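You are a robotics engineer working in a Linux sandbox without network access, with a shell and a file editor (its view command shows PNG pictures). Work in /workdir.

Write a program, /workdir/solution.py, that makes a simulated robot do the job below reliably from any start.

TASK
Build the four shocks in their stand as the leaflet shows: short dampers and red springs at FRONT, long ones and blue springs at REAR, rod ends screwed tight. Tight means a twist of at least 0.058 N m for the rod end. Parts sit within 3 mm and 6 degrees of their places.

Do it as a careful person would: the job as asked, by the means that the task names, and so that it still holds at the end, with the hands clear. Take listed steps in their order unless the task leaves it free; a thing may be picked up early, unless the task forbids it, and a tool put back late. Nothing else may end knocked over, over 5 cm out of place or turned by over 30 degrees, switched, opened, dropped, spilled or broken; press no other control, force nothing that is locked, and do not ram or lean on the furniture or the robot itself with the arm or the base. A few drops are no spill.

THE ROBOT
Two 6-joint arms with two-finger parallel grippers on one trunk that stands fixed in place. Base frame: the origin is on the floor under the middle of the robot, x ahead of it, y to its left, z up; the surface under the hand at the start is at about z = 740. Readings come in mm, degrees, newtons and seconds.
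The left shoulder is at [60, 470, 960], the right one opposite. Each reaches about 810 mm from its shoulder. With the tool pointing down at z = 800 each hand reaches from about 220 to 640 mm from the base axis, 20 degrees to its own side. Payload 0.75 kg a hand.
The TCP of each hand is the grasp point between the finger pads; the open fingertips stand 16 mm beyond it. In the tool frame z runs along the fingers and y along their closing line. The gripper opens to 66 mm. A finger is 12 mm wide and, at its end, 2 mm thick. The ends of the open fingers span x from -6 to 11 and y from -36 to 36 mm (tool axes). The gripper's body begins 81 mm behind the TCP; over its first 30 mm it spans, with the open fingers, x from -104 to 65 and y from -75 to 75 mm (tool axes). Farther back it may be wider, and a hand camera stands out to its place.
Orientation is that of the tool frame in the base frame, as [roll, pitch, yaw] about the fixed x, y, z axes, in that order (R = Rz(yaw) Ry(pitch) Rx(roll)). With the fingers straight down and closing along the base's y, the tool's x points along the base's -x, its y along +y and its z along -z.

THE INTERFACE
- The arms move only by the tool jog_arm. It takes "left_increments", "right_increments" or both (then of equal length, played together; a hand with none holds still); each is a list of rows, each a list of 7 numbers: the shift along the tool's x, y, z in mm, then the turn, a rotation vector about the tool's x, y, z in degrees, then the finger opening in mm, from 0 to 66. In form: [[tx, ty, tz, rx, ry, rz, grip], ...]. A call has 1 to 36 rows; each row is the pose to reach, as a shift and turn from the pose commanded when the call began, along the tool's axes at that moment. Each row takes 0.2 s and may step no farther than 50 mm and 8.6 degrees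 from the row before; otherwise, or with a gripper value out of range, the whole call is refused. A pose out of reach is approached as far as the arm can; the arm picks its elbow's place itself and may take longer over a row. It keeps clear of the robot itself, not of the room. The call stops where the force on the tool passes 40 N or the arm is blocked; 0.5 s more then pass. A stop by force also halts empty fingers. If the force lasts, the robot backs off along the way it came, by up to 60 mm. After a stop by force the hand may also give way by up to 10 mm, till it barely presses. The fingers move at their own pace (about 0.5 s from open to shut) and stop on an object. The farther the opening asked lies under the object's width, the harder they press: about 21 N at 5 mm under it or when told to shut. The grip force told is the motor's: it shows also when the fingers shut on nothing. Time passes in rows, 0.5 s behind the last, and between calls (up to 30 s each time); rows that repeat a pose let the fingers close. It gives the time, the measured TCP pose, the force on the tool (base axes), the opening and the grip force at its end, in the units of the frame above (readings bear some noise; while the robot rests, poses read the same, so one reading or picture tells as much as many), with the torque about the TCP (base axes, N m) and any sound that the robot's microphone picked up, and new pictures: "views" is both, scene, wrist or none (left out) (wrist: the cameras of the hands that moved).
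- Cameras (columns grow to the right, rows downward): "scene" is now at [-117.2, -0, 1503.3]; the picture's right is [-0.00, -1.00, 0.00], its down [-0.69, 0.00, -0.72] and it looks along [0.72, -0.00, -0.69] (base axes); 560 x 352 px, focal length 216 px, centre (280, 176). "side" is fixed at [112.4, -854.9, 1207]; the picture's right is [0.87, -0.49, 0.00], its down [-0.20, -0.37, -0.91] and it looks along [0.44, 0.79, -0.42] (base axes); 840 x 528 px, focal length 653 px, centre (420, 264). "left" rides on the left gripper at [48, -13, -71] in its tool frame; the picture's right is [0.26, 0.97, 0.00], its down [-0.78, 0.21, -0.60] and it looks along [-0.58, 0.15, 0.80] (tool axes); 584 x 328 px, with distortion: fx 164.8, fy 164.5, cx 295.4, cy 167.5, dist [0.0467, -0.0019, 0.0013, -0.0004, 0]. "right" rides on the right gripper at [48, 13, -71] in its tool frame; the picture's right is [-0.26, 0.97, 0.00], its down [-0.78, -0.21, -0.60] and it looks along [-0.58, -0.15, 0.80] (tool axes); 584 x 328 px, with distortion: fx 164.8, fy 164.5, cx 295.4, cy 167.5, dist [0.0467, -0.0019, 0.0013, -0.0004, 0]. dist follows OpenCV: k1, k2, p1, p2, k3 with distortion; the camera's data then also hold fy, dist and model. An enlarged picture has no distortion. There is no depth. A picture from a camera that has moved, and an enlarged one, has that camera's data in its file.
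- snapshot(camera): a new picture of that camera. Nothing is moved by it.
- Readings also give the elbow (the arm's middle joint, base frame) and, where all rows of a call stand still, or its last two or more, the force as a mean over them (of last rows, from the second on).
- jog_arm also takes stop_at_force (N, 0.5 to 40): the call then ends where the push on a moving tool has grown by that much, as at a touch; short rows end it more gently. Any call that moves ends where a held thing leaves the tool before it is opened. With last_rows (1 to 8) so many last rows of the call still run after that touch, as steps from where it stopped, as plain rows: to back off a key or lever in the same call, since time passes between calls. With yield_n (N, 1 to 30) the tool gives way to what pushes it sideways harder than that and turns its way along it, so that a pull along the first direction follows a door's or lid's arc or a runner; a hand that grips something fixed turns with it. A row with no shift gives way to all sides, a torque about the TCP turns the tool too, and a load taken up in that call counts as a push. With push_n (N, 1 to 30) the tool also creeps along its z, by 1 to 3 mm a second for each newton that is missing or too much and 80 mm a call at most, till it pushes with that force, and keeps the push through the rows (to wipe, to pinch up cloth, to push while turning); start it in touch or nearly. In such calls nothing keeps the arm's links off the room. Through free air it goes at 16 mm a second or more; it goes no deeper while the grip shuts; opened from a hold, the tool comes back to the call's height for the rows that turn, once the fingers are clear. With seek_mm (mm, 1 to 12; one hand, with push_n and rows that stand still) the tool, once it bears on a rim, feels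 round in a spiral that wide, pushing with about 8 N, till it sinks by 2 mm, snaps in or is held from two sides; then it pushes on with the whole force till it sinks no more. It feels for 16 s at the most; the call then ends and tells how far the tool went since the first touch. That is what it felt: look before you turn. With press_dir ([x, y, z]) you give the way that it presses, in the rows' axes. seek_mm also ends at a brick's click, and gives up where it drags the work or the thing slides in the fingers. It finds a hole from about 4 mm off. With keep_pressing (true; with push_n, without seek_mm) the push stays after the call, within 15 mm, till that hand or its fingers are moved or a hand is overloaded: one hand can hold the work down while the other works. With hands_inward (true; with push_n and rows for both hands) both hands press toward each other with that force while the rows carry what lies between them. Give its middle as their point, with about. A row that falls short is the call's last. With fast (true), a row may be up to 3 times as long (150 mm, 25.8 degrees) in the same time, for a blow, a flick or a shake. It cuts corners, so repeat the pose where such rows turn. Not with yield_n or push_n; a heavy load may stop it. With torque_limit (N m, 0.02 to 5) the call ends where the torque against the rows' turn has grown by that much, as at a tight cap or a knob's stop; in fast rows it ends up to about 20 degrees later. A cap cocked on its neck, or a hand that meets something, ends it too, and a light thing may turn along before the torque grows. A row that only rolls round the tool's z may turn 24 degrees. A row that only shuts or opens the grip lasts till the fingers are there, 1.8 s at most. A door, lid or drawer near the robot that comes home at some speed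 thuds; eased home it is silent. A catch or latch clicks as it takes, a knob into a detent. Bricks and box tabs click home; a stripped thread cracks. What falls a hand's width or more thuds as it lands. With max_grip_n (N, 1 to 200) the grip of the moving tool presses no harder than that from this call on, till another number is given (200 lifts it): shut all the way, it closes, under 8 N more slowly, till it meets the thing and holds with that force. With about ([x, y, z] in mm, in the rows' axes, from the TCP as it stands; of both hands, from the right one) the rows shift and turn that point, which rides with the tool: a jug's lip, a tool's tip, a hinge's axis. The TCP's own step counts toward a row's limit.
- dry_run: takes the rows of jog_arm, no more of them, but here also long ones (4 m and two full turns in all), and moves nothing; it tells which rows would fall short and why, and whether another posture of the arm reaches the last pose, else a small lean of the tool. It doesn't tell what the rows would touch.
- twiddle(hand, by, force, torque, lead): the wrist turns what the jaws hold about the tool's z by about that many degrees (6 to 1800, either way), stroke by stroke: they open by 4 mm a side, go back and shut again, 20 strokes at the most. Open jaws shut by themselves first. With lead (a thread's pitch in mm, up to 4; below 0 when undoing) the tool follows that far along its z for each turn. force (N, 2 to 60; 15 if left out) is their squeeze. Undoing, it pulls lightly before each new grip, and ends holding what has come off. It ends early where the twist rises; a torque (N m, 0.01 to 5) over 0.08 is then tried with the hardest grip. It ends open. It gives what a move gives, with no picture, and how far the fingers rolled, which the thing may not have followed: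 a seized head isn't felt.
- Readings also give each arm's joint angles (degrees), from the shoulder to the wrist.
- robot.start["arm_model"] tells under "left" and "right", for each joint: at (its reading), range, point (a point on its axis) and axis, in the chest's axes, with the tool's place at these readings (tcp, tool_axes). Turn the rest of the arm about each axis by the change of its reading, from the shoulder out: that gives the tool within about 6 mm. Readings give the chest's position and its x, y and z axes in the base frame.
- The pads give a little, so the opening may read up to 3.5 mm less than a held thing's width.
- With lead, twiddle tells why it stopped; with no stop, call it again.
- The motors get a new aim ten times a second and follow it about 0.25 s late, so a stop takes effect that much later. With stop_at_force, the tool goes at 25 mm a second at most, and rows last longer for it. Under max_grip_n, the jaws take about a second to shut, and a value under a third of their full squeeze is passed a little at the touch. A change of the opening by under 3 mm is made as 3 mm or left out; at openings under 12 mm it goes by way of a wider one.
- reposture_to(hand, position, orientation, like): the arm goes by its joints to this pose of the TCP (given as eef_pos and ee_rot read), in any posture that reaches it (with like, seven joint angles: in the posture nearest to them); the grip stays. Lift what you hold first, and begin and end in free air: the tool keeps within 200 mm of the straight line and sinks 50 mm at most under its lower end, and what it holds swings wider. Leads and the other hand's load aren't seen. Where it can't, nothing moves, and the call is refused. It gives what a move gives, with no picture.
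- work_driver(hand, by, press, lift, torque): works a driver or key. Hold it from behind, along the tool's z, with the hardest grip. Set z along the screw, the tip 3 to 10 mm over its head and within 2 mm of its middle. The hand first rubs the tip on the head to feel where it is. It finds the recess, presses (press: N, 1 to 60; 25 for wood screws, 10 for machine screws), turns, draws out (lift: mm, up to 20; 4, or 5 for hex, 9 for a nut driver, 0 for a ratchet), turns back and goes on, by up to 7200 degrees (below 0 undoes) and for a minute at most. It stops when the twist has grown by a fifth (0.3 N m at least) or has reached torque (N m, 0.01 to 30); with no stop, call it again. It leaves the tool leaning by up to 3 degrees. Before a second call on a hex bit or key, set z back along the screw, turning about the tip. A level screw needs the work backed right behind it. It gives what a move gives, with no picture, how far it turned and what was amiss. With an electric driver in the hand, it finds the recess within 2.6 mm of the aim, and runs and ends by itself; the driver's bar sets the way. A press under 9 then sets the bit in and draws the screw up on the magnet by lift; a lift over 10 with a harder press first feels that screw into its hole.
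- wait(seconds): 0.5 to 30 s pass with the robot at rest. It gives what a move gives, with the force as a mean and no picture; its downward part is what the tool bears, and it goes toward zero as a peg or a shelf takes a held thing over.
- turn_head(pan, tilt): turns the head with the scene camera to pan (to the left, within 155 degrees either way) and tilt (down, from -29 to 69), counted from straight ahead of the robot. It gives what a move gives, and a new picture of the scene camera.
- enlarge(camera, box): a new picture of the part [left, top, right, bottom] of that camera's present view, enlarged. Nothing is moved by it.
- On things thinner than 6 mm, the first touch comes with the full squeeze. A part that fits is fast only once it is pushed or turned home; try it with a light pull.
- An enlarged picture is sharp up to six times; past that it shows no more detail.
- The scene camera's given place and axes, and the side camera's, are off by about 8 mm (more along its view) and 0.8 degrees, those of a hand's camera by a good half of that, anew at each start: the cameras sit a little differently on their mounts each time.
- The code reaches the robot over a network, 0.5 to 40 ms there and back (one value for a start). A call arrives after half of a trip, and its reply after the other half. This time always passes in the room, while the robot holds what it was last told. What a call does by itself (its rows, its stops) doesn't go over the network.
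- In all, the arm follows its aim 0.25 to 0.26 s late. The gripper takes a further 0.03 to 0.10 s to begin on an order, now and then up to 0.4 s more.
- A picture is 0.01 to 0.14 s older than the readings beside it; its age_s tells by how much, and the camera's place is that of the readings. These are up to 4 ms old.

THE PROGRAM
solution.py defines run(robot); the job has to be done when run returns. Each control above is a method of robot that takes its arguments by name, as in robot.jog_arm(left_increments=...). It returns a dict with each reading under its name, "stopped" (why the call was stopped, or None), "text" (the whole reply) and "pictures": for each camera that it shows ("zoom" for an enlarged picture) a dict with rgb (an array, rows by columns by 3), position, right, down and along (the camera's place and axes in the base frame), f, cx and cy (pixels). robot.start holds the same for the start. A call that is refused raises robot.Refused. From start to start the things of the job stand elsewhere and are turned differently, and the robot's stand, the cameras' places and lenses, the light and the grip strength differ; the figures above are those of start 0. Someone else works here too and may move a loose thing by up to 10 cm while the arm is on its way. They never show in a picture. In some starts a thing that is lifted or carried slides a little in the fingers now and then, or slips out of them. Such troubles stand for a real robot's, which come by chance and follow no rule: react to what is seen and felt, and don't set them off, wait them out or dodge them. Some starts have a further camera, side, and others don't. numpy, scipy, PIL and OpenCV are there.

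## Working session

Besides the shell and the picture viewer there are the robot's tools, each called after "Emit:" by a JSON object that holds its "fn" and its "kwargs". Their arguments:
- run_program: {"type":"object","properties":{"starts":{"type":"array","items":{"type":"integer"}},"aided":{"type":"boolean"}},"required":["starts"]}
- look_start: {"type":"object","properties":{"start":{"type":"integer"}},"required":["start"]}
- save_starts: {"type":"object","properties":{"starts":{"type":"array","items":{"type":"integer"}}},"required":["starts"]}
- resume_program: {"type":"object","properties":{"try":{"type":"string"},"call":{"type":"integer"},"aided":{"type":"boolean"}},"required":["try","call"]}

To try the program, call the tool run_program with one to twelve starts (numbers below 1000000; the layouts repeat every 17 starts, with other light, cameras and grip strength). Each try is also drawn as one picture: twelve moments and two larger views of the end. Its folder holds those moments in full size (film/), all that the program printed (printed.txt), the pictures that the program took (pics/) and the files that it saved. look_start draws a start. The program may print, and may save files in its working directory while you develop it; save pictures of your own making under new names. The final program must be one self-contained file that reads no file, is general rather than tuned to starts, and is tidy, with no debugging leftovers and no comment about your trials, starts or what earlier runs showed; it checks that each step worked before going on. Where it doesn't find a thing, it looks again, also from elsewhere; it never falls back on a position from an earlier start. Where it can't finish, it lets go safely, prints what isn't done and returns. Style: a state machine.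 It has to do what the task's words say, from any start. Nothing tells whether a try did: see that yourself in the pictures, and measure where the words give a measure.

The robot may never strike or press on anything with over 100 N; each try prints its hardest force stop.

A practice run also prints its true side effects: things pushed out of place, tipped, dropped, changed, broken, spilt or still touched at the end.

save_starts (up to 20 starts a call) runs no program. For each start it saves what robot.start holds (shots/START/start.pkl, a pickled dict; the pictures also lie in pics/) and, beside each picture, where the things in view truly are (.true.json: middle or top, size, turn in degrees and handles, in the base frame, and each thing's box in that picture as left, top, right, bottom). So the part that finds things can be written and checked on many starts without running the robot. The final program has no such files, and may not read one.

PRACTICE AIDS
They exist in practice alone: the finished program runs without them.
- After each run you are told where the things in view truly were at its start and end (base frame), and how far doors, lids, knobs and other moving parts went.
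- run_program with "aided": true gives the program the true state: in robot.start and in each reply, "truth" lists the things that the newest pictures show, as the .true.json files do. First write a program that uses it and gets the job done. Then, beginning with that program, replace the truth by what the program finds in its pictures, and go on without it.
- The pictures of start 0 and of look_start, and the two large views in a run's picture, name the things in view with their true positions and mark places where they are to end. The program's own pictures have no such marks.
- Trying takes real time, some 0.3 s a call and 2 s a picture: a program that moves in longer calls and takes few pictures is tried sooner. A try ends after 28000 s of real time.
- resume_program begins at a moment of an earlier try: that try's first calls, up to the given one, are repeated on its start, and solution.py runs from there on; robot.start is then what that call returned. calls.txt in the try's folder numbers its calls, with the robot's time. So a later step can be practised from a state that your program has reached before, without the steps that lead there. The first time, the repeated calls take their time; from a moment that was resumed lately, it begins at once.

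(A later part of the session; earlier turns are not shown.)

```bash
cd /workdir && cat src/d_parts.py src/f_plan.py
```

```text
# ---------------------------------------------------------------- the parts and the gripper

def ring(radius, z, count=32):
    a = np.arange(count) * 360.0 / count
    return stack(radius * cos(a), radius * sin(a), z)


def lathe(*profile):
    """Corner points of a convex turned piece with these (radius, height) steps."""
    return np.concatenate([ring(radius, z) for radius, z in profile])


def eye(z, *profile):
    """A turned piece on edge at that height, with its bore along x."""
    return lathe(*profile)[:, ::-1] + z * Z


def patch(half_x, half_y, y):
    return np.array([[sx * half_x, y + sy * half_y, 0.0] for sx in (-1, 1) for sy in (-1, 1)])


def block(xs, ys, zs, step):
    """Points over the surface of a box."""
    axes = [np.linspace(low, high, int((high - low) / step) + 2) for low, high in (xs, ys, zs)]
    points = np.stack(np.meshgrid(*axes), -1).reshape(-1, 3)
    return points[((points == points.min(0)) | (points == points.max(0))).any(1)]


PAD = np.array([2.7, 0.0, 11.0])    # middle of the fingertips' pads in the tool frame
FINGER = np.array([[-68, -30, 26, 5, 31], [-40, -27, 26, 4, 29], [-20, -18, 18, 3, 19],
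                   [0, -9, 12, 1, 9], [16, -2, 8, 0, 2]], float)    # z, x from, x to, y from, y to
HAND = [((-40, 30), (-76, 76), (-108, -68)), ((-45, 28), (-32, 32), (-240, -108)),
        ((-117, -55), (-28, 28), (-152, -92)), ((40, 70), (-24, 24), (-88, -60))]
HAND_POINTS = np.concatenate([block(*box, step=24) for box in HAND])


def finger_points(gap, zs=(16, 12, 7, 1, -6, -14, -22, -31, -40, -54, -68)):
    x0, x1, y0, y1 = (np.interp(zs, FINGER[:, 0], column) for column in FINGER.T[1:])
    finger = np.concatenate([stack(x, y + gap / 2, zs) for x in (x0, (x0 + x1) / 2, x1) for y in (y0, y1)])
    return finger, finger * [1, -1, 1]


def gripper_points(gap):
    return np.concatenate([*finger_points(gap), HAND_POINTS])


def beyond(*excess):
    """Signed distance from a box, given how far a point lies outside it along each axis."""
    excess = stack(*excess)
    return norm(np.maximum(excess, 0)) + np.minimum(excess.max(-1), 0)


def gripper_distance(points, gap):
    """How far these points, given in the tool's frame, are from the hand."""
    x, y, z = points[..., 0], np.abs(points[..., 1]), points[..., 2]
    x0, x1, y0, y1 = (np.interp(z, FINGER[:, 0], column) for column in FINGER.T[1:])
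    boxes = [((x0, x1), (y0 + gap / 2, y1 + gap / 2), FINGER[[0, -1], 0])] + HAND
    return np.min([beyond(*(np.maximum(low - v, v - high) for v, (low, high) in zip((x, y, z), box))) for box in boxes], 0)


class Shape:
    """Convex pieces of one colour (None: known by edges alone), and covers that may hide some of their outline.

    On a creased shape the pieces are listed from the top down, and each also shows against those behind it.
    """

    def __init__(self, colour, pieces, covers=(), solid=True, creased=False):
        self.colour, self.pieces, self.covers = colour, list(pieces), list(covers)
        self.solid, self.creased, self.roughness = solid, creased, 0.06 if solid else 0.3


def damper_shape(neck, tab=False):
    pieces = [lathe((9.75, 35), (9.75, neck - 8.5), (6.7, neck - 6.2)), lathe((6.7, neck - 6.2), (5.8, neck))]
    if tab:
        pieces.append(np.array([[x * sx, y * sy, z] for x, y, z in ((3.1, 3.4, 0), (3.1, 6, 3.8), (3.1, 6, 14.7))
                                for sx in (-1, 1) for sy in (-1, 1)]))
    return Shape("black", pieces, [lathe((11.5, 14.7), (11.5, 24.5)), lathe((13, 28), (13, 35))])


CUP = Shape("white", [lathe((12.5, 7.9), (7.05, 14)), lathe((12.5, 3.8), (12.5, 7.9))], creased=True)
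CUP_EDGES = Shape(None, [ring(2.3, 14), ring(7.05, 14), *CUP.pieces, lathe((8.75, -0.1), (10, 3.8)), ring(8.75, -0.1)], creased=True)
STAND_TOP, RACK_TOP, BOARD_TOP = 25.5, 22.0, 13.8
SLOT_PLACES = 56.0 * np.array([1.5, 0.5, -0.5, -1.5])    # along the stand, from FRONT to REAR
STAND = [Shape("red", [patch(19, 12, 56)]), Shape("blue", [patch(19, 12, -56)]),
         Shape("black", [patch(3.9, 6.4, y) for y in SLOT_PLACES])]
ROD_END = Shape("black", [lathe((5.1, 0), (5.5, 0.4), (5.5, 9.7), (3.7, 13)),
                          eye(18, (6.1, -3.7), (7, -2.9), (7, 2.9), (6.1, 3.7))])


KINDS = ["damper", "spring", "cup", "rod end"]    # in the leaflet's order
TAB = 14.7


class Part:
    """A part with its foot at p and its axis along R's z; an eye's bore runs along R's x."""

    def __init__(self, kind, long=False, p=np.zeros(3), R=np.eye(3)):
        self.kind, self.p, self.R = kind, np.array(p, float), R
        self.round = kind in ("spring", "cup")
        self.long = long and kind in ("damper", "spring")
        self.extra = extra = 16.0 * self.long
        self.neck = neck = 73.0 + 12 * self.long
        # Outline as (radius, top) steps; height of its coloured middle; height, gap and opening of its grip.
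        self.steps, self.middle, self.waist, self.gaps, self.opening = {
            "damper": ([(6.5, TAB), (13, 35), (9.75, neck), (2, 108 + extra)], 14 + neck / 2, neck - 19, (16.5, 20), 30),
            "spring": ([(12.5, 58 + extra)], 29 + extra / 2, 44 + extra, (21.5, 25.5), 36),
            "cup": ([(12.5, 9), (9.5, 14)], 9, 9.2, (21.5, 25.5), 36),
            "rod end": ([(5.5, 11), (7, 25)], 9, 18.5, (6, 14.2), 26)}[kind]
        self.height, self.radius = self.steps[-1][1], max(self.steps)[0]
        self.shape = {"damper": damper_shape(neck), "cup": CUP, "rod end": ROD_END,
                      "spring": Shape("blue" if long else "red", [lathe((11.9, 0.3), (11.9, 57.7 + extra))], solid=False)}[kind]
        self.seat = None

    def __str__(self):
        return {"damper": ("short ", "long "), "spring": ("red ", "blue ")}.get(self.kind, [""])[self.long] + self.kind

    def detail(self, held=False):
        """The shape by which the part is measured; a standing damper's tab is hidden in its slot."""
        if self.kind == "damper" and (held or not self.upright()):
            return damper_shape(self.neck, tab=True)
        return CUP_EDGES if self.kind == "cup" else self.shape

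    def moved(self, p, R):
        part = copy.copy(self)
        part.p, part.R = np.array(p, float), R
        return part

    def hull(self):
        """Sets of points round the part as it stands, one for each step of its outline."""
        bottoms = [0] + [top for _, top in self.steps]
        return [lathe((radius, bottom), (radius, top)) @ self.R.T + self.p for (radius, top), bottom in zip(self.steps, bottoms)]

    def in_hand(self):
        return np.concatenate(self.moved(*self.seat).hull())

    def at(self, height):
        return self.p + height * self.R[:, 2]

    def ends(self):
        """The ends of the stretch by which the part is recognised."""
        return [self.at(35 * (self.kind == "damper" and self.upright())), self.at(min(self.height, self.neck))]

    def upright(self):
        return self.R[2, 2] > 0.9

    def beads(self):
        """The part as a row of balls: x, y, z and radius."""
        heights = np.linspace(4, self.height - 4, int(self.height / 8) + 1)
        return np.array([[*self.at(h), next(radius for radius, top in self.steps if top >= h)] for h in heights])

    def posts(self):
        """The part as upright posts: rows of x, y, radius and top."""
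        if self.upright():
            return [[*self.at(top)[:2], radius, self.at(top)[2]] for radius, top in self.steps]
        return [[x, y, radius, z + radius] for x, y, z, radius in self.beads()]

    def distance(self, other):
        a, b = self.beads()[:, None], other.beads()
        return (norm(a[..., :3] - b[..., :3]) - a[..., 3] - b[..., 3]).min()

    def rests(self):
        """The ways in which the part may rest, the usual one first: its middle's height over the floor, and attitudes."""
        def turned(tilt, period=360, roll=0):
            return rot_z(np.arange(0, period, 15.0)) @ rot_y(tilt) @ rot_z(roll)

        upright = np.eye(3)[None]
        return {"damper": [(self.middle - TAB, upright), (11.3, turned(95))],
                "spring": [(self.middle, upright), (12.5, turned(90))],
                "cup": [(self.middle, upright), (12.6, turned(45)), (12.5, turned(90)), (8.5, turned(130)), (5.0, rot_y(180)[None])],
                "rod end": [(self.middle, turned(0, 180)), (5.1, turned(95)), (6.2, turned(85, roll=90))]}[self.kind]

    def resting(self, point, R, height=None):
        """The part with that attitude and with its middle, or that height of its axis, at the point."""
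        return self.moved(point - (self.middle if height is None else height) * R[:, 2], R)

    def floor(self):
        return max(np.concatenate(self.hull())[:, 2].min(), 0.0)


class Slab:
    """A block on the mat; with a slope it leans back along its own x."""

    def __init__(self, middle, yaw, half, top, slope=0.0):
        self.middle, self.yaw, self.half, self.top, self.slope = middle * [1, 1, 0], yaw, half, top, slope

    def aside(self, points):
        u, v, z = np.moveaxis((points - self.middle) @ rot_z(self.yaw), -1, 0)
        return np.maximum(np.abs(u - self.slope * z) - self.half[0], np.abs(v) - self.half[1])

    def pegs(self):
        along = heading(self.yaw + 90)
        return [self.middle + y * along + (self.top + 6) * Z for y in (-63, -21, 21, 63) if self.top == BOARD_TOP]

    def corners(self):
        return np.concatenate([patch(*self.half, 0) + z * Z for z in (0, self.top)]) @ rot_z(self.yaw).T + self.middle


class Obstacles:
    """Everything on the mat as upright posts, slabs and the tops of pegs; higher is always clearer."""

    ROOM, PEG = 12.0, 2.2
    TILES = stack(np.arange(5.0, 1000, 10)[:, None], np.arange(-795.0, 800, 10), 0)

    def __init__(self, posts, slabs, pegs=()):
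        self.posts, self.slabs, self.pegs = np.array(posts, float).reshape(-1, 4), slabs, np.reshape(pegs, (-1, 3))
        self.tops = np.full(self.TILES.shape[:2], -np.inf)
        self.balls = [np.zeros((0, 4))]
        for x, y, radius, top in self.posts:
            self.balls += [stack(x, y, np.arange(top - radius, max(top - 48, 0), -6.0), radius),
                           np.c_[ring(radius, top, int(radius / 1.5)) + [x, y, 0], np.zeros(int(radius / 1.5))]]
            low, high = (self.tile(np.array([x, y]) + sign * (radius + self.ROOM)) for sign in (-1, 1))
            area = self.tops[low[0]:high[0] + 1, low[1]:high[1] + 1]
            np.maximum(area, top, out=area)
        self.balls = np.concatenate(self.balls)
        for slab in slabs:
            self.tops = np.maximum(self.tops, np.where(slab.aside(self.TILES) < self.ROOM + 7, slab.top, -np.inf))

    def tile(self, xy):
        return np.clip((xy + [0, 800]) // 10, 0, np.array(self.tops.shape) - 1).astype(int)

    def ceiling(self):
        return self.posts[:, 3].max(initial=131.0) + 14

    def clearance(self, points, floor=0.0):
        """The least distance, up to ROOM, from each set of points to an obstacle that rises above the floor."""
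        tile = self.tile(points[..., :2])
        close = points[..., 2] < self.tops[tile[..., 0], tile[..., 1]] + self.ROOM
        near, least = points[close], np.full(close.shape, self.ROOM)
        room = np.full(len(near), self.ROOM)
        for x, y, radius, top in self.posts:
            some = np.flatnonzero((np.abs(near[:, 0] - x) < radius + self.ROOM) & (np.abs(near[:, 1] - y) < radius + self.ROOM))
            room[some] = np.minimum(room[some], beyond(norm(near[some, :2] - [x, y]) - radius, near[some, 2] - top))
        for slab in self.slabs:
            if slab.top > floor + 3:
                room = np.minimum(room, beyond(slab.aside(near), near[:, 2] - slab.top))
        least[close] = room
        return least.min(-1)

    def room(self, p, R, gap, floor=0.0):
        """The clearance of the hand at each pose; thin posts are also checked against its solid shape."""
        balls = self.balls[norm(self.balls[:, :2] - p[:, :2].mean(0)) < 220 + norm(np.ptp(p, axis=0))]
        local = (balls[:, :3] - p[:, None]) @ R
        close = (np.abs(local[..., 1]) < 95) & (np.abs(local[..., 0] + 24) < 115) & (local[..., 2] < 35)
        least = np.full(close.shape, self.ROOM)
        least[close] = gripper_distance(local[close], gap) - np.broadcast_to(balls[:, 3], close.shape)[close]
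        return np.minimum(least.min(-1, initial=self.ROOM), self.clearance(gripper_points(gap) @ R.mT + p[:, None], floor))

    def peg_room(self, p, R, gap):
        """The clearance of the pegs from the fingers and from the space that these sweep as they close."""
        local = (np.r_[self.pegs - 2 * Z, self.pegs - 5 * Z] - p[:, None]) @ R
        local[..., 1] = np.maximum(np.abs(local[..., 1]), gap / 2 + 1)
        return (gripper_distance(local, gap) - self.PEG).min(-1, initial=self.ROOM)
# ---------------------------------------------------------------- planning

TILTS = np.arange(-150.0, 151.0, 5.0)     # of the fingers against a part's axis
SPINS = np.arange(-180.0, 180.0, 7.5)     # of the fingers round it
STROKE = 90.0
SPOTS = stack(np.array([290.0, 355.0, 420.0])[:, None], np.arange(-280.0, 281.0, 70.0), 0).reshape(-1, 3)
NEVER = 1000.0
PINCH_OPENING = 34


class Hop(namedtuple("Hop", "cost arm part grasp goal slot pinch", defaults=[NEVER] + [None] * 6)):
    """One pick and place: the tool's attitude in the part's frame, the part as it is to end, and its slot if any.

    A pinch, given as the height on the part's axis, is a grasp that lets the part turn in the fingers.
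    """

    def waist(self):
        return self.pinch or self.part.waist

    def opening(self):
        return PINCH_OPENING if self.pinch else self.part.opening

    def grasp_pose(self):
        R = self.part.R @ self.grasp
        return pads_at(self.part.at(self.waist()), R, self.part.floor()), R


def pads_at(point, R, floor=0.0):
    """The TCP that puts the pads at the point, or higher where the fingertips would touch the floor."""
    dip = 5 * np.abs(R[..., 2, 2]) + 5.3 * np.abs(R[..., 2, 0])
    return point + np.maximum(floor + 0.8 + dip - point[2], 0)[..., None] * Z - R @ PAD


def posture_cost(arm, p, R):
    """Grows as the arm nears a joint limit, full stretch or a straight wrist."""
    q = arm.joints(p, R)
    room = stack(arm.margin(q) / 10, (q[..., 2] - 12) / 24, (q[..., 4] - 12) / 18).min(-1)
    return np.where(room > 0.15, 10 * np.clip(1 - room, 0, 1) ** 2, NEVER) + np.abs(q[..., 3]) / 90 + np.abs(q[..., 5]) / 120


def access_cost(arm, obstacles, p, R, gap, floor, leeway=0.0):
    """Cost of coming straight down to each pose from over the obstacles and working there with that opening."""
    cost = posture_cost(arm, p, R)
    for lift in np.linspace(0, max(obstacles.ceiling() - floor, 20), 4)[1:]:
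        fit = cost < NEVER
        cost[fit] = np.maximum(cost[fit], posture_cost(arm, p[fit] + lift * Z, R[fit]))
    fit, hand, floor = cost < NEVER, gripper_points(gap), min(floor, STAND_TOP)
    if fit.any():
        heights = R[fit][:, 2] @ hand.T + p[fit][:, 2:] + np.where(hand[:, 2] > -10, 7, -1) - floor
        room = np.min([obstacles.room(p[fit], R[fit], gap, floor) + leeway, heights.min(1),
                       1.5 * obstacles.peg_room(p[fit], R[fit], gap) + leeway / 3], 0)
        cost[fit] += np.where(room > 1.0, 14 * np.clip(1 - room / 8, 0, 1) ** 2, NEVER)
    return cost


def grasps(part):
    """The tool's attitudes in the part's frame, by tilt and spin; a rod end is held by its rim or by its faces."""
    return attitude(SPINS[::12] if part.kind == "rod end" else SPINS, TILTS[:, None])


def alike(part, cost):
    """For each grasp, the least cost among the grasps that hold the part in the same way."""
    if part.round:
        return np.broadcast_to(cost.min(-1, keepdims=True), cost.shape)
    return np.minimum(cost, np.roll(cost, cost.shape[-1] // 2, -1))


def hold_costs(arm, obstacles, part, attitudes=None):
    """Cost, by attitude and grasp, of working on the part where it is; the attitudes turn it round its waist."""
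    tools = (part.R[None] if attitudes is None else attitudes)[:, None, None] @ grasps(part)
    usable = (np.abs(tools[..., 2, 1]) < 0.1) & (tools[..., 2, 2] < -0.3)
    cost = np.full(usable.shape, NEVER)
    if usable.any():
        _, first, index = np.unique(np.round(tools[usable].reshape(-1, 9) @ np.sqrt(np.arange(2, 11)) ** 3, 5), True, True)
        R, floor = tools[usable][first], part.floor()
        cost[usable] = access_cost(arm, obstacles, pads_at(part.at(part.waist), R, floor), R, part.opening, floor)[index]
    return cost


def slot_costs(arm, obstacles, part):
    """Attitudes of a part at its place in the stand, and the cost of each grasp; a rod end needs room for a stroke."""
    attitudes = rot_z(SPINS) if part.kind == "rod end" else part.R[None]
    cost = hold_costs(arm, obstacles, part, attitudes)
    if part.kind == "rod end":
        sweep = np.array([np.roll(cost, k, 0) for k in range(int(STROKE / 7.5) + 1)])
        cost = 0.7 * sweep.max(0) + 0.3 * sweep.mean(0) + NEVER * (sweep.max(0) >= NEVER) + [0, 25, 0, 25]
    if part.kind == "damper":
        cost = np.max([np.roll(cost, k, -1) for k in (-1, 0, 1)], 0)
    cost = cost + 0.25 * np.minimum(np.max([np.roll(cost, k, 1) for k in (-2, -1, 1, 2)], 0) - cost, 20).clip(0)
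    backward = np.where((TILTS < -20) & (part.kind == "damper"), 25, NEVER)
    steep = np.where(part.kind == "rod end", 15 * (TILTS > 50), 0)
    return attitudes, cost + np.where(TILTS < 15, backward, ((TILTS - 32) / 14) ** 2 + steep)[:, None]


class Planner:
    """Chooses the next pick and place, by way of free slots or of the mat where one grasp does not do."""

    def __init__(self, arms, bench, failed):
        self.arms, self.bench, self.failed, self.memo = arms, bench, failed, {}

    def remembered(self, function, part, *arguments):
        key = function.__name__, part if part.kind == "damper" else str(part), arguments
        if key not in self.memo:
            self.memo[key] = function(part, *arguments)
        return self.memo[key]

    def surroundings(self, part, later):
        """The obstacles without that part; if later, with the shocks as they will stand when it is due."""
        kinds = KINDS[:KINDS.index(part.kind)] if later else []
        return self.bench.obstacles(part, more=[self.bench.due(index, kind) for index in range(4) for kind in kinds])

    def shunned(self, part, tools):
        """Extra cost of the tool's attitudes that are like those of failed tries on the same spot."""
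        tried = [R for point, R in self.failed if norm(point - part.at(part.middle)) < 15]
        return sum((12 * np.exp((np.sum(tools * R, (-1, -2)) - 3) / 0.15) for R in tried), np.zeros(tools.shape[:-2]))

    def access(self, hop):
        """The cost of reaching the hop's grasp, with the part as it is known now."""
        p, R = hop.grasp_pose()
        return access_cost(hop.arm, self.bench.obstacles(hop.part), p[None], R[None], hop.opening(), hop.part.floor(), 3.0)[0]

    def slot_options(self, part, index):
        """The poses of the part in that slot, and the cost by arm, pose and grasp."""
        goal = self.bench.due(index, part.kind, part.long if part.kind == "damper" else None)
        tables = [slot_costs(arm, self.surroundings(part, True), goal) for arm in self.arms]
        attitudes, costs = tables[0][0], np.array([cost for _, cost in tables])
        return [(goal, R, index) for R in attitudes], costs + self.shunned(goal, attitudes[:, None, None] @ grasps(goal))

    def free_spots(self, reach=36.0):
        obstacles = self.bench.obstacles()
        around = np.concatenate([ring(radius, 5) for radius in np.arange(reach, 10, -18)])
        return [spot for spot in SPOTS if obstacles.clearance(around + spot) > 10]

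    def stations(self, part, upright):
        """Places where the part may wait, like slot_options."""
        bench, rests, options = self.bench, part.rests()[:1 if upright else None], []
        if part.kind == "damper":
            free = [index for index in range(4) if not bench.shocks[index] and not bench.parked(index)]
            options = [self.remembered(self.slot_options, part, index) for index in free]
            rests = [(height, rot_z(SPINS[::2]) @ part.R) for height, _ in rests[1:]]
        obstacles = self.surroundings(part if part.kind == "damper" else Part(part.kind, part.long), True)
        for spot in self.free_spots(36 if upright else max(36, part.waist)):
            for height, attitudes in rests:
                goal = part.resting(spot + height * Z, attitudes[0])
                goal.p[:2] += (spot - goal.at(part.waist))[:2]
                costs = np.array([hold_costs(arm, obstacles, goal, attitudes) for arm in self.arms])
                costs += self.shunned(goal, attitudes[:, None, None] @ grasps(goal)) + 2 * (spot[0] < 300)
                options.append(([(goal, R, None) for R in attitudes], costs))
        return options

    def route(self, part, fetch=False, later=False):
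        """The first hop of the part's cheapest way into the stand; if fetch, a hop to a place where it can wait."""
        bench, hop_cost = self.bench, 25 if part.kind == "damper" else 12
        options = [self.remembered(self.slot_options, part, index) for index in bench.wanting(part) if bench.parked(index) in (None, part)]
        if not options:
            return Hop()
        faces = np.array([0, 3, 0, 3]) if part.kind == "rod end" else 0
        start = np.array([hold_costs(arm, self.surroundings(part, later), part)[0] for arm in self.arms])
        start += faces + self.shunned(part, part.R @ grasps(part))
        places, costs = sum((item[0] for item in options), []), np.concatenate([item[1] for item in options], 1)
        onward = alike(part, costs.min(1))
        options = self.remembered(self.stations, part, part.upright()) if fetch or (start + onward).min() > hop_cost + 3 else []
        costs = costs + NEVER * fetch
        if options:
            waiting = np.concatenate([item[1] for item in options], 1)
            for _ in range(3):
                via = waiting + ((waiting + faces + onward[:, None]).min((0, 2, 3)) + hop_cost)[:, None, None]
                onward = np.minimum(onward, alike(part, via.min(1)))
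            places, costs = places + sum((item[0] for item in options), []), np.concatenate([costs, via], 1)
        total = start + alike(part, costs.min(1))
        side, tilt, spin = np.unravel_index(total.argmin(), total.shape)
        choice = np.where(alike(part, np.arange(total.shape[-1]) != spin), np.inf, costs[side, :, tilt])
        place, turned = np.unravel_index(choice.argmin(), choice.shape)
        (goal, R, slot), held = places[place], grasps(part)[tilt]
        goal = goal.resting(goal.at(part.waist), R @ held[turned] @ held[spin].T, part.waist)
        return Hop(total.min(), self.arms[side], part, held[spin], goal, slot)

    def pinch(self, part, leeway):
        """A hop that brings a lying rod end out into the open, gripped any way round; leeway shrinks the obstacles."""
        tools, floor, best = attitude(SPINS, TILTS[np.abs(TILTS - 5) < 48, None]), part.floor(), Hop()
        obstacles, spots = self.bench.obstacles(part), self.free_spots()
        crosswise = np.abs(tools[..., 1] @ part.R[:, 2])
        awkward = 10 * crosswise * np.sqrt(1 - crosswise ** 2) + 2 * crosswise + self.shunned(part, tools)
        for arm, waist in itertools.product(self.arms, (12.5, 4.0, 19.0)):
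            point = part.at(waist)
            start = access_cost(arm, obstacles, pads_at(point, tools, floor), tools, PINCH_OPENING, floor, leeway) + awkward
            start += (waist != 12.5) * (2 + NEVER * (crosswise > 0.4))
            for spot in sorted(spots, key=lambda spot: norm(spot - [365, -arm.mirror * 170, 0]))[:3 * (start.min() < best.cost)]:
                there = spot + (point[2] - floor) * Z
                end = access_cost(arm, obstacles, pads_at(there, tools), tools, PINCH_OPENING, 0)
                total = start + end.min(1, keepdims=True)
                lean, spin = np.unravel_index(total.argmin(), total.shape)
                if total.min() < best.cost:
                    grasp = part.R.T @ tools[lean, spin]
                    goal = part.resting(there, tools[lean, end[lean].argmin()] @ grasp.T, waist)
                    best = Hop(total.min(), arm, part, grasp, goal, None, waist)
        return best

    def put_away(self, arm):
        """A hop that ends with the held part on a free spot of the mat, as nearly at rest as the hand allows."""
        part, obstacles, best = arm.held, self.bench.obstacles(), Hop(np.inf)
        tools = attitude(SPINS, TILTS[np.abs(TILTS - 5) < 53, None])
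        tilt = angle(tools @ part.seat[1][:, 2], Z)
        unrest = np.minimum(np.abs(tilt - 90), tilt + NEVER * (part.kind == "damper"))
        points = part.in_hand() @ tools.mT
        for spot in SPOTS:
            p = spot - points[..., 2].min(-1)[..., None] * Z
            cost = access_cost(arm, obstacles, p, tools, PINCH_OPENING, 0) + unrest / 2 + norm(spot - [355, -arm.mirror * 100, 0]) / 40
            cost += 5 * (obstacles.ROOM - obstacles.clearance(ring(part.height / 2 + 25, 5) + spot))
            pick = np.unravel_index(cost.argmin(), cost.shape)
            if cost.min() < best.cost:
                goal = part.moved(p[pick] + tools[pick] @ part.seat[0], tools[pick] @ part.seat[1])
                best = Hop(cost.min(), arm, part, part.seat[1].T, goal, None, part.waist)
        return best

    def turning(self, index):
        """The hand and the stroke with which the rod end in that slot is best turned."""
        part = self.bench.shocks[index][-1]
        places, costs = self.slot_options(part, index)
        side, place, tilt, spin = np.unravel_index(costs.argmin(), costs.shape)
        goal, R, _ = places[place]
        return Hop(costs.min(), self.arms[side], part, grasps(part)[tilt, spin], goal.moved(goal.p, R), index)

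    def way_out(self, part, fetch=False):
        """The part's route, or a pinch where the route of a lying rod end is poor."""
        hop = self.route(part, fetch)
        if part.kind == "rod end" and not part.upright() and hop.cost > 42:
            pinches = [self.pinch(part, leeway) for leeway in (0, 3)]
            hop = min(hop, *(pinch._replace(cost=pinch.cost + extra) for pinch, extra in zip(pinches, (42, 70))), key=lambda hop: hop.cost)
        return hop

    def next_hop(self, kind):
        """The next hop towards mounting a part of that kind, or None."""
        bench = self.bench
        spare = [part for part in bench.loose if part.kind != "damper"]
        if kind == "damper":
            for part in spare:
                if bench.stand_slabs()[0].aside(part.p) < 170 and part.p[0] > bench.stand[0][0] - 50:
                    later = self.route(part, later=True).cost
                    hop = self.way_out(part, fetch=True) if later > 15 else Hop()
                    if hop.cost < min(later - 3, NEVER):
                        return hop
        due = [part for part in bench.loose if part.kind == kind]
        if kind == "damper":
            due = [part for part in due if part.long] or due
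        hop = min((self.way_out(part) for part in due), key=lambda hop: hop.cost, default=Hop())
        if hop.cost < NEVER:
            return hop
        goals = due + [bench.due(index, kind) for part in due for index in bench.wanting(part)]
        distances = {part: min((part.distance(goal) for goal in goals if goal is not part), default=np.inf) for part in spare}
        hops = (self.way_out(part, fetch=True) for part in sorted(spare, key=distances.get) if distances[part] < 110)
        return next((hop for hop in hops if hop.cost < NEVER), None)
```

```bash
cd /workdir && cat src/e_bench.py src/d_sight.py dev/hooks.py
```

```text
# ---------------------------------------------------------------- what stands where

CELL = 2.5
CELLS = stack(np.arange(190, 860, CELL)[:, None], np.arange(-660, 660, CELL), 0)


def chart(views, points, picture):
    """What picture(view) shows at these points in each view; nan where they are hidden."""
    layers = []
    for view in views:
        uv = view.project(points)
        layers.append(np.where(view.inside(uv) & (sample(view.blocked, uv) < 0.5), sample(picture(view), uv), np.nan))
    return np.array(layers)


def shown(views, height, colour):
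    """The cells over which some view shows that colour."""
    return (chart(views, CELLS + height * Z, lambda view: view.colour(colour)) > 0.5).any(0)


def morph(mask, operation, radius):
    size = 2 * int(radius / CELL) + 1
    disc = cv2.getStructuringElement(cv2.MORPH_ELLIPSE, (size, size))
    return cv2.morphologyEx(np.pad(mask, size).astype(np.uint8), operation, disc)[size:-size, size:-size] > 0


def blobs(mask, least_area, cells=CELLS):
    """The cells of each connected patch of at least that many square mm."""
    count, labels, stats, _ = cv2.connectedComponentsWithStats(mask.astype(np.uint8))
    return [cells[labels == k] for k in range(1, count) if stats[k, cv2.CC_STAT_AREA] * CELL ** 2 >= least_area]


def bare(views, part):
    """Whether some view shows the mat or a board through the part's place."""
    heights = part.middle + part.height * np.linspace(-0.15, 0.15 + 0.25 * (part.kind == "rod end"), 5)
    for view in views:
        points = np.array([part.at(h) + spread(3.1, 1.5, view.R.T[:2]) for h in heights])
        ground = chart([view], points, lambda view: np.maximum(view.colour("mat"), view.colour("wood")))
        own = chart([view], points, lambda view: evidence(view, part.shape, part.p))
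        if part.radius * view.scale(part.p) > 3 and ground.mean() > 0.75 and own.mean() < 0.05:
            return True
    return False


class Bench:
    """The stand with the parts mounted in each slot, the loose parts, and what else is in the way."""

    def __init__(self):
        self.stand = self.table = None
        self.boards, self.leaflet, self.deck, self.loose = {}, [], [], []
        self.shocks = [[] for _ in SLOT_PLACES]
        self.tight = [False] * len(SLOT_PLACES)

    def slot(self, index):
        p, R = self.stand
        return p + SLOT_PLACES[index] * R[:, 1]

    def mounted(self):
        return [part for shock in self.shocks for part in shock]

    def due(self, index, kind, long=None):
        """A part of that kind at its final place in that slot."""
        long = index >= 2 if long is None else long
        height = {"damper": 0, "spring": 34, "cup": 88, "rod end": 101.8}[kind] + 16 * long * (kind in KINDS[2:])
        return Part(kind, long, self.slot(index) + (height - TAB) * Z, self.stand[1])

    def wanting(self, part):
        """The slots that still lack a part of that sort."""
        return [index for index, shock in enumerate(self.shocks)
                if len(shock) <= KINDS.index(part.kind) and str(self.due(index, part.kind)) == str(part)]

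    def parked(self, index):
        """The loose damper that waits in that slot, if any."""
        return next((part for part in self.loose if part.kind == "damper" and norm((part.p - self.slot(index))[:2]) < 6), None)

    def stand_slabs(self):
        if self.stand is None:
            return []
        p, R = self.stand
        return [Slab(p, atan2(R[1, 0], R[0, 0]), (23, half), top) for half, top in ((121, STAND_TOP), (143, 8))]

    def obstacles(self, *left_out, more=()):
        parts = [part for part in self.loose + self.mounted() if part not in left_out] + list(more)
        boards = list(self.boards.values())
        pegs = [peg for board in boards for peg in board.pegs()
                if not any(part.upright() and norm((part.p - peg)[:2]) < 6 for part in self.loose)]
        return Obstacles([post for part in parts for post in part.posts()], self.stand_slabs() + boards + self.leaflet + self.deck, pegs)

    def missing(self):
        """One part of each sort that is short, and how many are."""
        names = [str(part) for part in self.loose + self.mounted()]
        sorts = [(Part(kind, long), 2) for kind in KINDS[:2] for long in (False, True)] + [(Part(kind), 4) for kind in KINDS[2:]]
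        return [(part, count - names.count(str(part))) for part, count in sorts if names.count(str(part)) < count]

    def lacking(self):
        return sum(count for _, count in self.missing())

    def find_stand(self, views):
        found = []
        for cells in blobs(shown(views, STAND_TOP, "red"), 400):
            shifts, p = spread(8, 2.0), cells.mean(0) + [0, -56, STAND_TOP]
            for R in rot_z(np.array([0.0, -4, 4])):
                scores = sum(match(views, shape, p, R, shifts) for shape in STAND) / len(STAND)
                found.append((scores.max(), p + shifts[scores.argmax()], R))
        score, p, R = max(found, key=lambda item: item[0], default=(0, None, None))
        if score > 0.5:
            self.stand = fit(views, STAND, p, R, [3, 3, 0.2, 0.02, 0.02, 3])[:2]

    def find_table(self, views):
        """Finds the leaflet, by the long straight edge at which the mat ends, and the mat's free extent."""
        layers = chart(views, CELLS, lambda view: view.colour("mat"))
        share = ((np.nansum(layers, 0) + 0.03) / (np.isfinite(layers).sum(0) + 0.1)).astype(np.float32)
        found = []
        for yaw in np.arange(-25.0, 26.0):
            places = stack(np.arange(590, 850, CELL)[:, None], np.arange(-500, 500, CELL), 0) @ rot_z(yaw).T
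            mat = sample(share, (places - CELLS[0, 0])[..., 1::-1] / CELL)
            score = ndimage.uniform_filter1d(mat[:-16] - mat[3:-13] - 0.2 * mat[16:], int(430 / CELL), axis=1)
            row, column = np.unravel_index(score.argmax(), score.shape)
            found.append((score.max(), Slab(places[row, column] + 94 * heading(yaw), yaw, (92, 222), 300, 0.3)))
        self.leaflet = [max(found, key=lambda item: item[0])[1]]
        table = morph(morph(morph((layers > 0.5).any(0), cv2.MORPH_OPEN, 8), cv2.MORPH_CLOSE, 70), cv2.MORPH_ERODE, 15)
        self.table = table & ~np.any([slab.aside(CELLS) < 3 for slab in self.stand_slabs() + self.leaflet], 0)

    def find_boards(self, views):
        """Finds the dampers' rack and the rod ends' peg board."""
        wood = shown(views, 1, "wood") & shown(views, BOARD_TOP - 1, "wood") & self.table
        wood &= ~shown(views, 0, "mat") & ~shown(views, BOARD_TOP - 1, "mat")
        for cells in blobs(morph(morph(wood, cv2.MORPH_OPEN, 3), cv2.MORPH_CLOSE, 16), 4000):
            middle, size, yaw = cv2.minAreaRect(cells[:, :2].astype(np.float32))
            yaw, size = (yaw, size) if size[0] < size[1] else (yaw + 90, size[::-1])
            top = RACK_TOP if size[0] + size[1] > 235 else BOARD_TOP
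            if size[1] > 155:
                self.boards[top] = Slab(np.r_[middle, 0], wrap(yaw, 180), np.array(size) / 2 + 1, top)

    def floor(self, points):
        """The height of the mat or board under these points."""
        return np.max([0 * points[..., 0]] + [top * (board.aside(points) < 0) for top, board in self.boards.items()], 0)

    def gone(self, views):
        return [part for part in self.loose + self.mounted() if bare(views, part)]

    def forget(self, parts):
        self.loose = [part for part in self.loose if part not in parts]
        for index, shock in enumerate(self.shocks):
            while any(part in parts for part in shock):
                shock.pop()
                self.tight[index] = False

    def forget_loose(self):
        self.loose = [part for part in self.loose if any(part is self.parked(index) for index in range(4))]

    def proposals(self, views, sort):
        """Resting poses in which a part of that sort would explain a patch of its colour, each with its score."""
        blurred = {id(view): cv2.blur(view.colour(sort.shape.colour), (5, 5)) for view in views}
        floor = self.floor(CELLS)
        for order, (height, attitudes) in enumerate(sort.rests()):
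            points = CELLS + (floor + height)[..., None] * Z
            layers = chart(views, points, lambda view: blurred[id(view)])
            agreed = ((layers > 0.3).sum(0) > (layers <= 0.3).sum(0)) & self.table
            if sort.kind == "damper" and order == 0:
                rack = self.boards.get(RACK_TOP)
                agreed &= rack is not None and (floor == RACK_TOP) & (np.abs((CELLS - rack.middle) @ heading(rack.yaw)) < 12)
            for cells in blobs(morph(agreed, cv2.MORPH_CLOSE, 3), 12 if sort.height < 30 else 150, points):
                middle = cells.mean(0)
                poses = [(middle - sort.middle * R[:, 2], R) for R in attitudes]
                score, p, R = search(views, sort.shape, poses[::2], cells[::len(cells) // 150 + 1] - middle)
                if score > 0.3:
                    poses = [(p + sort.middle * (R - other)[:, 2], other) for other in attitudes if norm(rotvec(other @ R.T)) < 20]
                    score, p, R = search(views, sort.shape, poses, spread(2.6, 1.2))
                    yield score - 0.03 * (order > 0), sort.moved(p, R)

    def refine(self, views, part, reach):
        """Fits a resting part to the views, in the ways that it may rest; returns the match and the share that fits."""
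        middle, rests, small = part.at(part.middle), part.rests(), part.height < 30
        poses = [part.moved(part.p, R) for R in rests[0][1] @ part.R] if part.upright() else []
        if small or not part.upright():
            ground = np.r_[middle[:2], self.floor(middle)]
            poses += [part.resting(ground + height * Z, R) for height, attitudes in rests[not small:] for R in attitudes
                      if small or angle(R[:, 2], part.R[:, 2]) < 50]
        rolls = np.arange(0, 180, 12.0) if part.kind == "damper" and not part.upright() else [0.0]
        turn = 0.1 if part.upright() and part.kind in KINDS[:2] else 15
        part.p, part.R, *quality = locate(views, part.detail(), [(pose.p, pose.R) for pose in poses], spread(reach, 1.0),
                                          [2, 2, 0.5, 0.05, 0.05, turn], part.middle, rolls)
        return quality

    def find_mounted(self, views):
        """Adds the missing parts that these views show at their places in the stand."""
        for index, shock in enumerate(self.shocks):
            if len(shock) < len(KINDS) and not self.parked(index):
                due = [self.due(index, KINDS[len(shock)], long) for long in ([None] if shock else [False, True])]
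                score, part = max(((match(views, part.shape, part.p, part.R)[0], part) for part in due), key=lambda item: item[0])
                if score > 0.55 and any(str(sort) == str(part) for sort, _ in self.missing()) and not bare(views, part):
                    (shock if index in self.wanting(part) else self.loose).append(part)

    def find_parts(self, views, least):
        """Adds the loose parts, not yet accounted for, that match these views at least that well."""
        outlines = [slab.corners() for slab in self.stand_slabs()]
        views = [view.masked(outlines + [piece for part in self.loose + self.mounted() for piece in part.hull()], 1.5) for view in views]
        low = [view.masked([slab.corners() for slab in self.leaflet]) for view in views]
        found = [item for sort, _ in self.missing() for item in self.proposals(low if sort.height < 30 else views, sort)]
        for score, part in sorted(found, key=lambda item: -item[0] - 0.1 * (item[1].kind == "damper")):
            wanted = any(str(sort) == str(part) for sort, _ in self.missing())
            apart = all(part.distance(other) > -6 for other in self.loose)
            if wanted and apart and score > least and match(views, part.shape, part.p, part.R)[0] > least - 0.08:
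                self.refine(views, part, 2.0)
                if part.kind == "damper" and part.upright():
                    part.R = rot_z(self.boards[RACK_TOP].yaw)
                self.loose.append(part)
                views = [view.masked(part.hull(), 0.5) for view in views]
# ---------------------------------------------------------------- fitting shapes to pictures

def evidence(view, shape, point):
    """Where the picture has the shape's colour; a spring's coils are closed into one patch."""
    colour = view.colour(shape.colour)
    if shape.solid:
        return colour
    reach = 7.0 * view.scale(point)
    key = shape.colour, round(np.log(reach) * 4)
    if key not in view.maps:
        pad = int(reach) + 2
        away = cv2.distanceTransform(np.pad(colour < 0.5, pad, constant_values=True).astype(np.uint8), cv2.DIST_L2, 5)
        depth = cv2.distanceTransform((away < reach).astype(np.uint8), cv2.DIST_L2, 5)[pad:-pad, pad:-pad]
        view.maps[key] = cv2.GaussianBlur(ramp(depth - reach, -1.0, 1.0).astype(np.float32), (0, 0), 1.0)
    return view.maps[key]


def outline(view, shape, p, R, spacing=0.8):
    """Points of the shape (in its own frame) that make its outline in the view, and the outward normals."""
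    hulls, from_below = [], shape.creased and (view.p - p) @ R[:, 2] < 7
    for points in shape.pieces[::-1 if from_below else 1] + shape.covers:
        uv = view.project(points @ R.T + p)
        order = cv2.convexHull(uv.astype(np.float32), returnPoints=False)[:, 0]
        along = np.roll(uv[order], -1, 0) - uv[order]
        hulls.append((points[order], uv[order], unit(along[:, ::-1] * [1, -1]), norm(along)))
    found, scale = [], view.scale(p)
    for k, (points, uv, normals, lengths) in enumerate(hulls[:len(shape.pieces)]):
        ends = np.cumsum(lengths)
        at = np.arange(0, ends[-1], max(spacing * scale, ends[-1] / 150))
        edge = np.searchsorted(ends, at, "right")
        share = ((ends[edge] - at) / lengths[edge])[:, None]
        spots = share * points[edge] + (1 - share) * np.roll(points, -1, 0)[edge]
        beyond = view.project(spots @ R.T + p) + 0.3 * scale * normals[edge]
        free = np.ones(len(at), bool)
        for _, corners, outward, _ in hulls[:k] + ([] if shape.creased else hulls[k + 1:]):
            free &= (beyond @ outward.T - dot(corners, outward)).max(1) > 0
        found.append((spots[free], normals[edge][free]))
    return [np.concatenate(column) for column in zip(*found)]


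def match(views, shape, p, R, shifts=np.zeros((1, 3))):
    """For each shift of the pose: how far the shape's colour, or any contrast, ends at its outline (1 at best)."""
    hits, count, whole = 0.0, 0.0, 5
    for view in views:
        if not view.inside(view.project(p), -60 * view.scale(p)):
            continue
        points, normals = outline(view, shape, p, R, spacing=1.6)
        step = ((1.2 if shape.colour else 0.5) * view.scale(p) + 1.0) * normals
        uv = view.project(points @ R.T + p + shifts[:, None])
        seen = view.inside(uv + step) * (1 - sample(view.blocked, uv + step)) * (1 - sample(view.blocked, uv - step))
        if shape.colour:
            inner, outer = (sample(evidence(view, shape, p), uv + side) for side in (-step, step))
            edge = inner * (1 - (0.4 if shape.creased else 0.8) * outer)
        else:
            across, along = (norm(np.log((sample(view.smooth(), uv + side) + 8) / (sample(view.smooth(), uv - side) + 8)))
                             for side in (step, step[:, ::-1] * [-1, 1]))
            edge = ramp(across - 1.5 * along, 0.01, 0.12)
        hits = hits + (seen * edge).sum(1)
        count, whole = count + seen.sum(1), max(whole, len(points))
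    return np.zeros(len(shifts)) + hits / np.maximum(count, views[0].demand * whole * min(len(views), 2))


def spread(radius, step, axes=(X, Y)):
    """Shifts that fill a disc."""
    ticks = step * np.arange(-int(radius / step), int(radius / step) + 1)
    shifts = np.stack(np.meshgrid(ticks, ticks), -1).reshape(-1, 2)
    return shifts[norm(shifts) <= radius] @ np.array(axes)


def search(views, shape, poses, shifts):
    """The best of these poses under the best of these shifts, as (score, p, R)."""
    best = (-1.0, None, None)
    for p, R in poses:
        scores = match(views, shape, p, R, shifts)
        if scores.max() > best[0]:
            best = scores.max(), p + shifts[scores.argmax()], R
    return best


def edges(view, shape, p, R, reach):
    """The outline's points in view, their normals, and where along these the picture has the shape's edge."""
    points, normals = outline(view, shape, p, R)
    scale = view.scale(p)
    uv = view.project(points @ R.T + p)
    side = int(max(0.35 * scale, 2))
    span = int(max(reach * scale, 2))
    band = uv[:, None] + normals[:, None] * np.arange(-span - side, span + side + 1)[:, None]
    near = slice(span, span + 2 * side + 1)
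    seen = view.inside(band[:, near]).all(1) & (sample(view.blocked, band[:, near]).max(1) < 0.5)
    points, normals, uv, band = points[seen], normals[seen], uv[seen], band[seen]
    if not seen.any():
        return points, normals, np.zeros(0), np.zeros(0)
    colour = sample(evidence(view, shape, p), band) if shape.colour else np.ones(band.shape[:2])
    values = np.sqrt(sample(view.rgb, band) / view.mat[1]) if shape.solid else colour[..., None]
    slope = norm(ndimage.gaussian_filter1d(values, max(1.0, 0.08 * scale), axis=1, order=1, mode="nearest"))
    usable = view.inside(band, 2) * (1 - sample(view.blocked, band))
    strength = (slope * usable)[:, side:-side] * colour[:, :-2 * side] * (1 - (0.4 if shape.creased else 0.9) * colour[:, 2 * side:])
    strength *= 1 - 0.4 * np.linspace(-1, 1, 2 * span + 1) ** 2
    peak, rows = strength[:, 1:-1].argmax(1) + 1, np.arange(len(points))
    before, top, after = (slope[rows, peak + side + k] for k in (-1, 0, 1))
    fine = np.clip(0.5 * (before - after) / np.minimum(before - 2 * top + after, -1e-6), -1, 1)
    quality = np.minimum(strength[rows, peak] / 0.012, 1) ** 2
    return points, normals, dot(uv, normals) + peak - span + fine, quality


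def fit(views, shapes, p, R, doubt, pivot=None, frame=np.eye(3), start=None, reaches=(2.5, 1.5, 0.8, 0.5)):
    """Refines a pose by the shapes' edges in the views; returns it and the share of the outline that fits.

    doubt holds the standard errors of the given pose: shifts along the frame's axes and turns round the pivot.
    """
    pivot, doubt = p if pivot is None else pivot, np.array(doubt, float)

    def posed(x):
        turn = rot(frame @ x[3:])
        return pivot + turn @ (p - pivot) + frame @ x[:3], turn @ R

    x, share = np.zeros(6), 0.0
    if start is not None:
        x[3:] = rotvec(start[1] @ R.T) @ frame
        x[:3] = (start[0] - posed(x)[0]) @ frame
    for reach in reaches:
        found = [(view, shape, *edges(view, shape, *posed(x), reach)) for view in views for shape in shapes]
        quality = np.concatenate([item[-1] for item in found])
        if len(quality) < 10:
            return *posed(x), 0.0

        def misfit(x):
            now_p, now_R = posed(x)
            return np.concatenate([(seen - dot(view.project(points @ now_R.T + now_p), normals)) / view.scale(p)
                                   for view, _, points, normals, seen, _ in found])

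        noise = np.concatenate([np.full(len(points), shape.roughness + 0.5 / view.scale(p)) for view, shape, points, *_ in found])
        for step in range(4):
            error = misfit(x)
            slope = np.array([error - misfit(x + 0.01 * e) for e in np.eye(6)]).T / 0.01
            weight = quality / (2 * noise) ** 2 / (1 + (error / np.maximum(reach * 0.6 ** step, 1.5 * noise)) ** 2) ** 2
            x = x + np.linalg.solve(slope.T @ (slope * weight[:, None]) + np.diag(doubt ** -2),
                                    slope.T @ (weight * error) - x / doubt ** 2)
        share = ((np.abs(misfit(x)) < 0.15 + 1.5 * noise) & (quality > 0.3)).mean()
    return *posed(x), share


def locate(views, shape, poses, shifts, doubt, pivot, yaws=(0.0,)):
    """Searches round each pose and fits the likeliest finds, turning them round that height of their axis.

    Returns the best as (p, R, match, share of the outline that fits).
    """
    finds = sorted((search(views, shape, [pose], shifts) for pose in poses), key=lambda find: -find[0])[:5]
    fits = [fit(views, [shape], p, R @ rot_z(yaw), doubt, p + pivot * R[:, 2]) for _, p, R in finds for yaw in yaws]
    return max(((p, R, match(views, shape, p, R)[0], share) for p, R, share in fits), key=lambda find: find[2] + 2 * find[3])



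import pickle,time,os,sys,traceback,zlib
np.set_printoptions(precision=1,suppress=True,linewidth=200)
NOTES=[]; PICS={}; TRACE=[]; STROKES=[]; DEV={}
def _f(x):
    if isinstance(x,(float,np.floating)): return '%.2f'%x if abs(x)<1 else '%.1f'%x
    if isinstance(x,np.ndarray): return '('+','.join('%.1f'%v for v in x.ravel())+')'
    return str(x)
def note(*a):
    NOTES.append(' '.join(map(_f,a))); open('notes.txt','a').write(NOTES[-1]+'\n')
def trace(x): TRACE.append(x)
def traced():
    t=[x for x in TRACE if x[2]<2.5][:1]+TRACE[-1:]; n=len(TRACE); TRACE.clear(); return '%d:'%n+''.join(map(_f,t))
def roll(A): return np.array(A.reply[A.side+'_wrist_torque'])@A.forward(A.q)[1][:,2]
TW=[]
def twisted(A,t): TW.append('%d'%round(100*t)); DEV.setdefault('tw',[]).append((len(STROKES),t,A.reply[A.side+'_wrist_torque'],A.reply[A.side+'_contact_force'],A.gap,azimuth(A.pose()[1]),leaning(A.pose()[1])))
def stroked(A,start,now,error,gap,stopped): STROKES.append('%.0f>%.0f e%.1f g%.1f/%.1f t%s%s'%(start,now,error,gap,A.gap,','.join(TW),' MET' if stopped else '')); TW.clear()
def strokes():
    t='\n   '+' | '.join(STROKES); STROKES.clear(); return t
def dump(v):
    return dict(v.__dict__,rgb=cv2.imencode('.jpg',np.clip(v.rgb,0,255).astype(np.uint8),[1,96,cv2.IMWRITE_JPEG_SAMPLING_FACTOR,cv2.IMWRITE_JPEG_SAMPLING_FACTOR_444])[1],blocked=cv2.imencode('.png',(v.blocked>.5).astype(np.uint8))[1],maps={})
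def keep(name,v,shape=None,p=None,R=None):
    PICS['%d h%d %s'%(len(PICS),DEV['job'].hops,name)]=(dump(v),None if shape is None else outline(v,shape,p,R)[0]@R.T+p,(p,R))
def shot(job,views):
    for v in views: keep('pano',v)
    note('  parts',' '.join('%s%s(%d,%d,%d)'%(short(p),'' if p.upright() else '_',*p.at(p.height/2)) for p in job.bench.loose))
def short(p):
    c={'damper':'d','spring':'s','cup':'c','rod end':'e'}[p.kind]; return c.upper() if p.long else c
def describe(h):
    f=lambda R:'%d/%d'%(round(azimuth(R)),round(atan2(-R[2,0],-R[2,2])))
    return '%s%s(%d,%d) %s %s>%s%s c%.0f @%d'%(short(h.part),'' if h.part.upright() else '_',*h.part.at(h.part.waist)[:2],h.arm.side[0].upper()+('P%d'%h.pinch if h.pinch else ''),f(h.part.R@h.grasp),f(h.goal.R@h.grasp),'#%d'%h.slot if h.slot is not None else '(%d,%d)'%tuple(h.goal.at(h.goal.waist)[:2])+'_'*(not h.goal.upright()),h.cost,DEV['robot'].n)
class Count:
    def __init__(s,robot,n=0): s.r=robot; s.n=n; s.start=robot.start; s.Refused=robot.Refused
    def __getattr__(s,k):
        f=getattr(s.__dict__['r'],k)
        def g(**a):
            s.n+=1; r=f(**a)
            if r.get('stopped'): note('STOPPED',s.n,str(r['stopped'])[:150],[x.name for x in traceback.extract_stack()[-7:-1]])
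            for l in r.get('text','').split('\n'):
                if l.lower().startswith(('sound','heard')) or 'sound' in l.split(':')[0]: note('SOUND',s.n,l[:100],[x.name for x in traceback.extract_stack()[-5:-1]])
            return r
        return g
def checkpoint(job):
    robot=DEV['robot']
    class Pk(pickle.Pickler):
        def persistent_id(s,o): return 'robot' if o is robot else o.__name__ if isinstance(o,type) and globals().get(o.__name__) is o and o.__module__==Count.__module__ else None
    for A in job.arms: A.reply={k:v for k,v in A.reply.items() if k!='pictures'}
    with open('ck%d.pkl'%(job.hops+1),'wb') as f: Pk(f).dump((robot.n,job))
def restore(path,robot):
    class Up(pickle.Unpickler):
        def persistent_load(s,k): return robot if k=='robot' else globals()[k]
    robot.n,obj=Up(open(path,'rb')).load()
    if not getattr(obj.bench,'deck',0): obj.bench.deck=[Slab(np.mean([arm.calibration[12:15] for arm in obj.arms], 0), 0, (190, 620), 96)]
    return obj
RESUME=None; UNTIL=999
_choose=Job.choose
def _ch(self):
    if self.hops>=UNTIL: checkpoint(self); return self.finish
    return _choose(self)
_ch.__name__='choose'; Job.choose=_ch
def run(robot):
    robot=DEV['robot']=Count(robot); t=time.time()
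    try:
        job=DEV['job']=restore(RESUME,robot) if RESUME else Job(robot)
        job.run(job.choose if RESUME else job.calibrate)
    except Exception: note('CRASH',traceback.format_exc()[-700:])
    finally:
        pickle.dump((PICS,DEV.get('tw',[])),open('log.pkl','wb'))
        print('hops',DEV['job'].hops,'calls',robot.n,'%.0f s cpu %.0f'%(time.time()-t,time.process_time()),[n[8:90] for n in NOTES if n.startswith('TROUBLE')][:6],[n[:110] for n in NOTES if n.startswith(('STOPPED','SOUND'))][:4],[n for n in NOTES if n.startswith('CRASH')])
```

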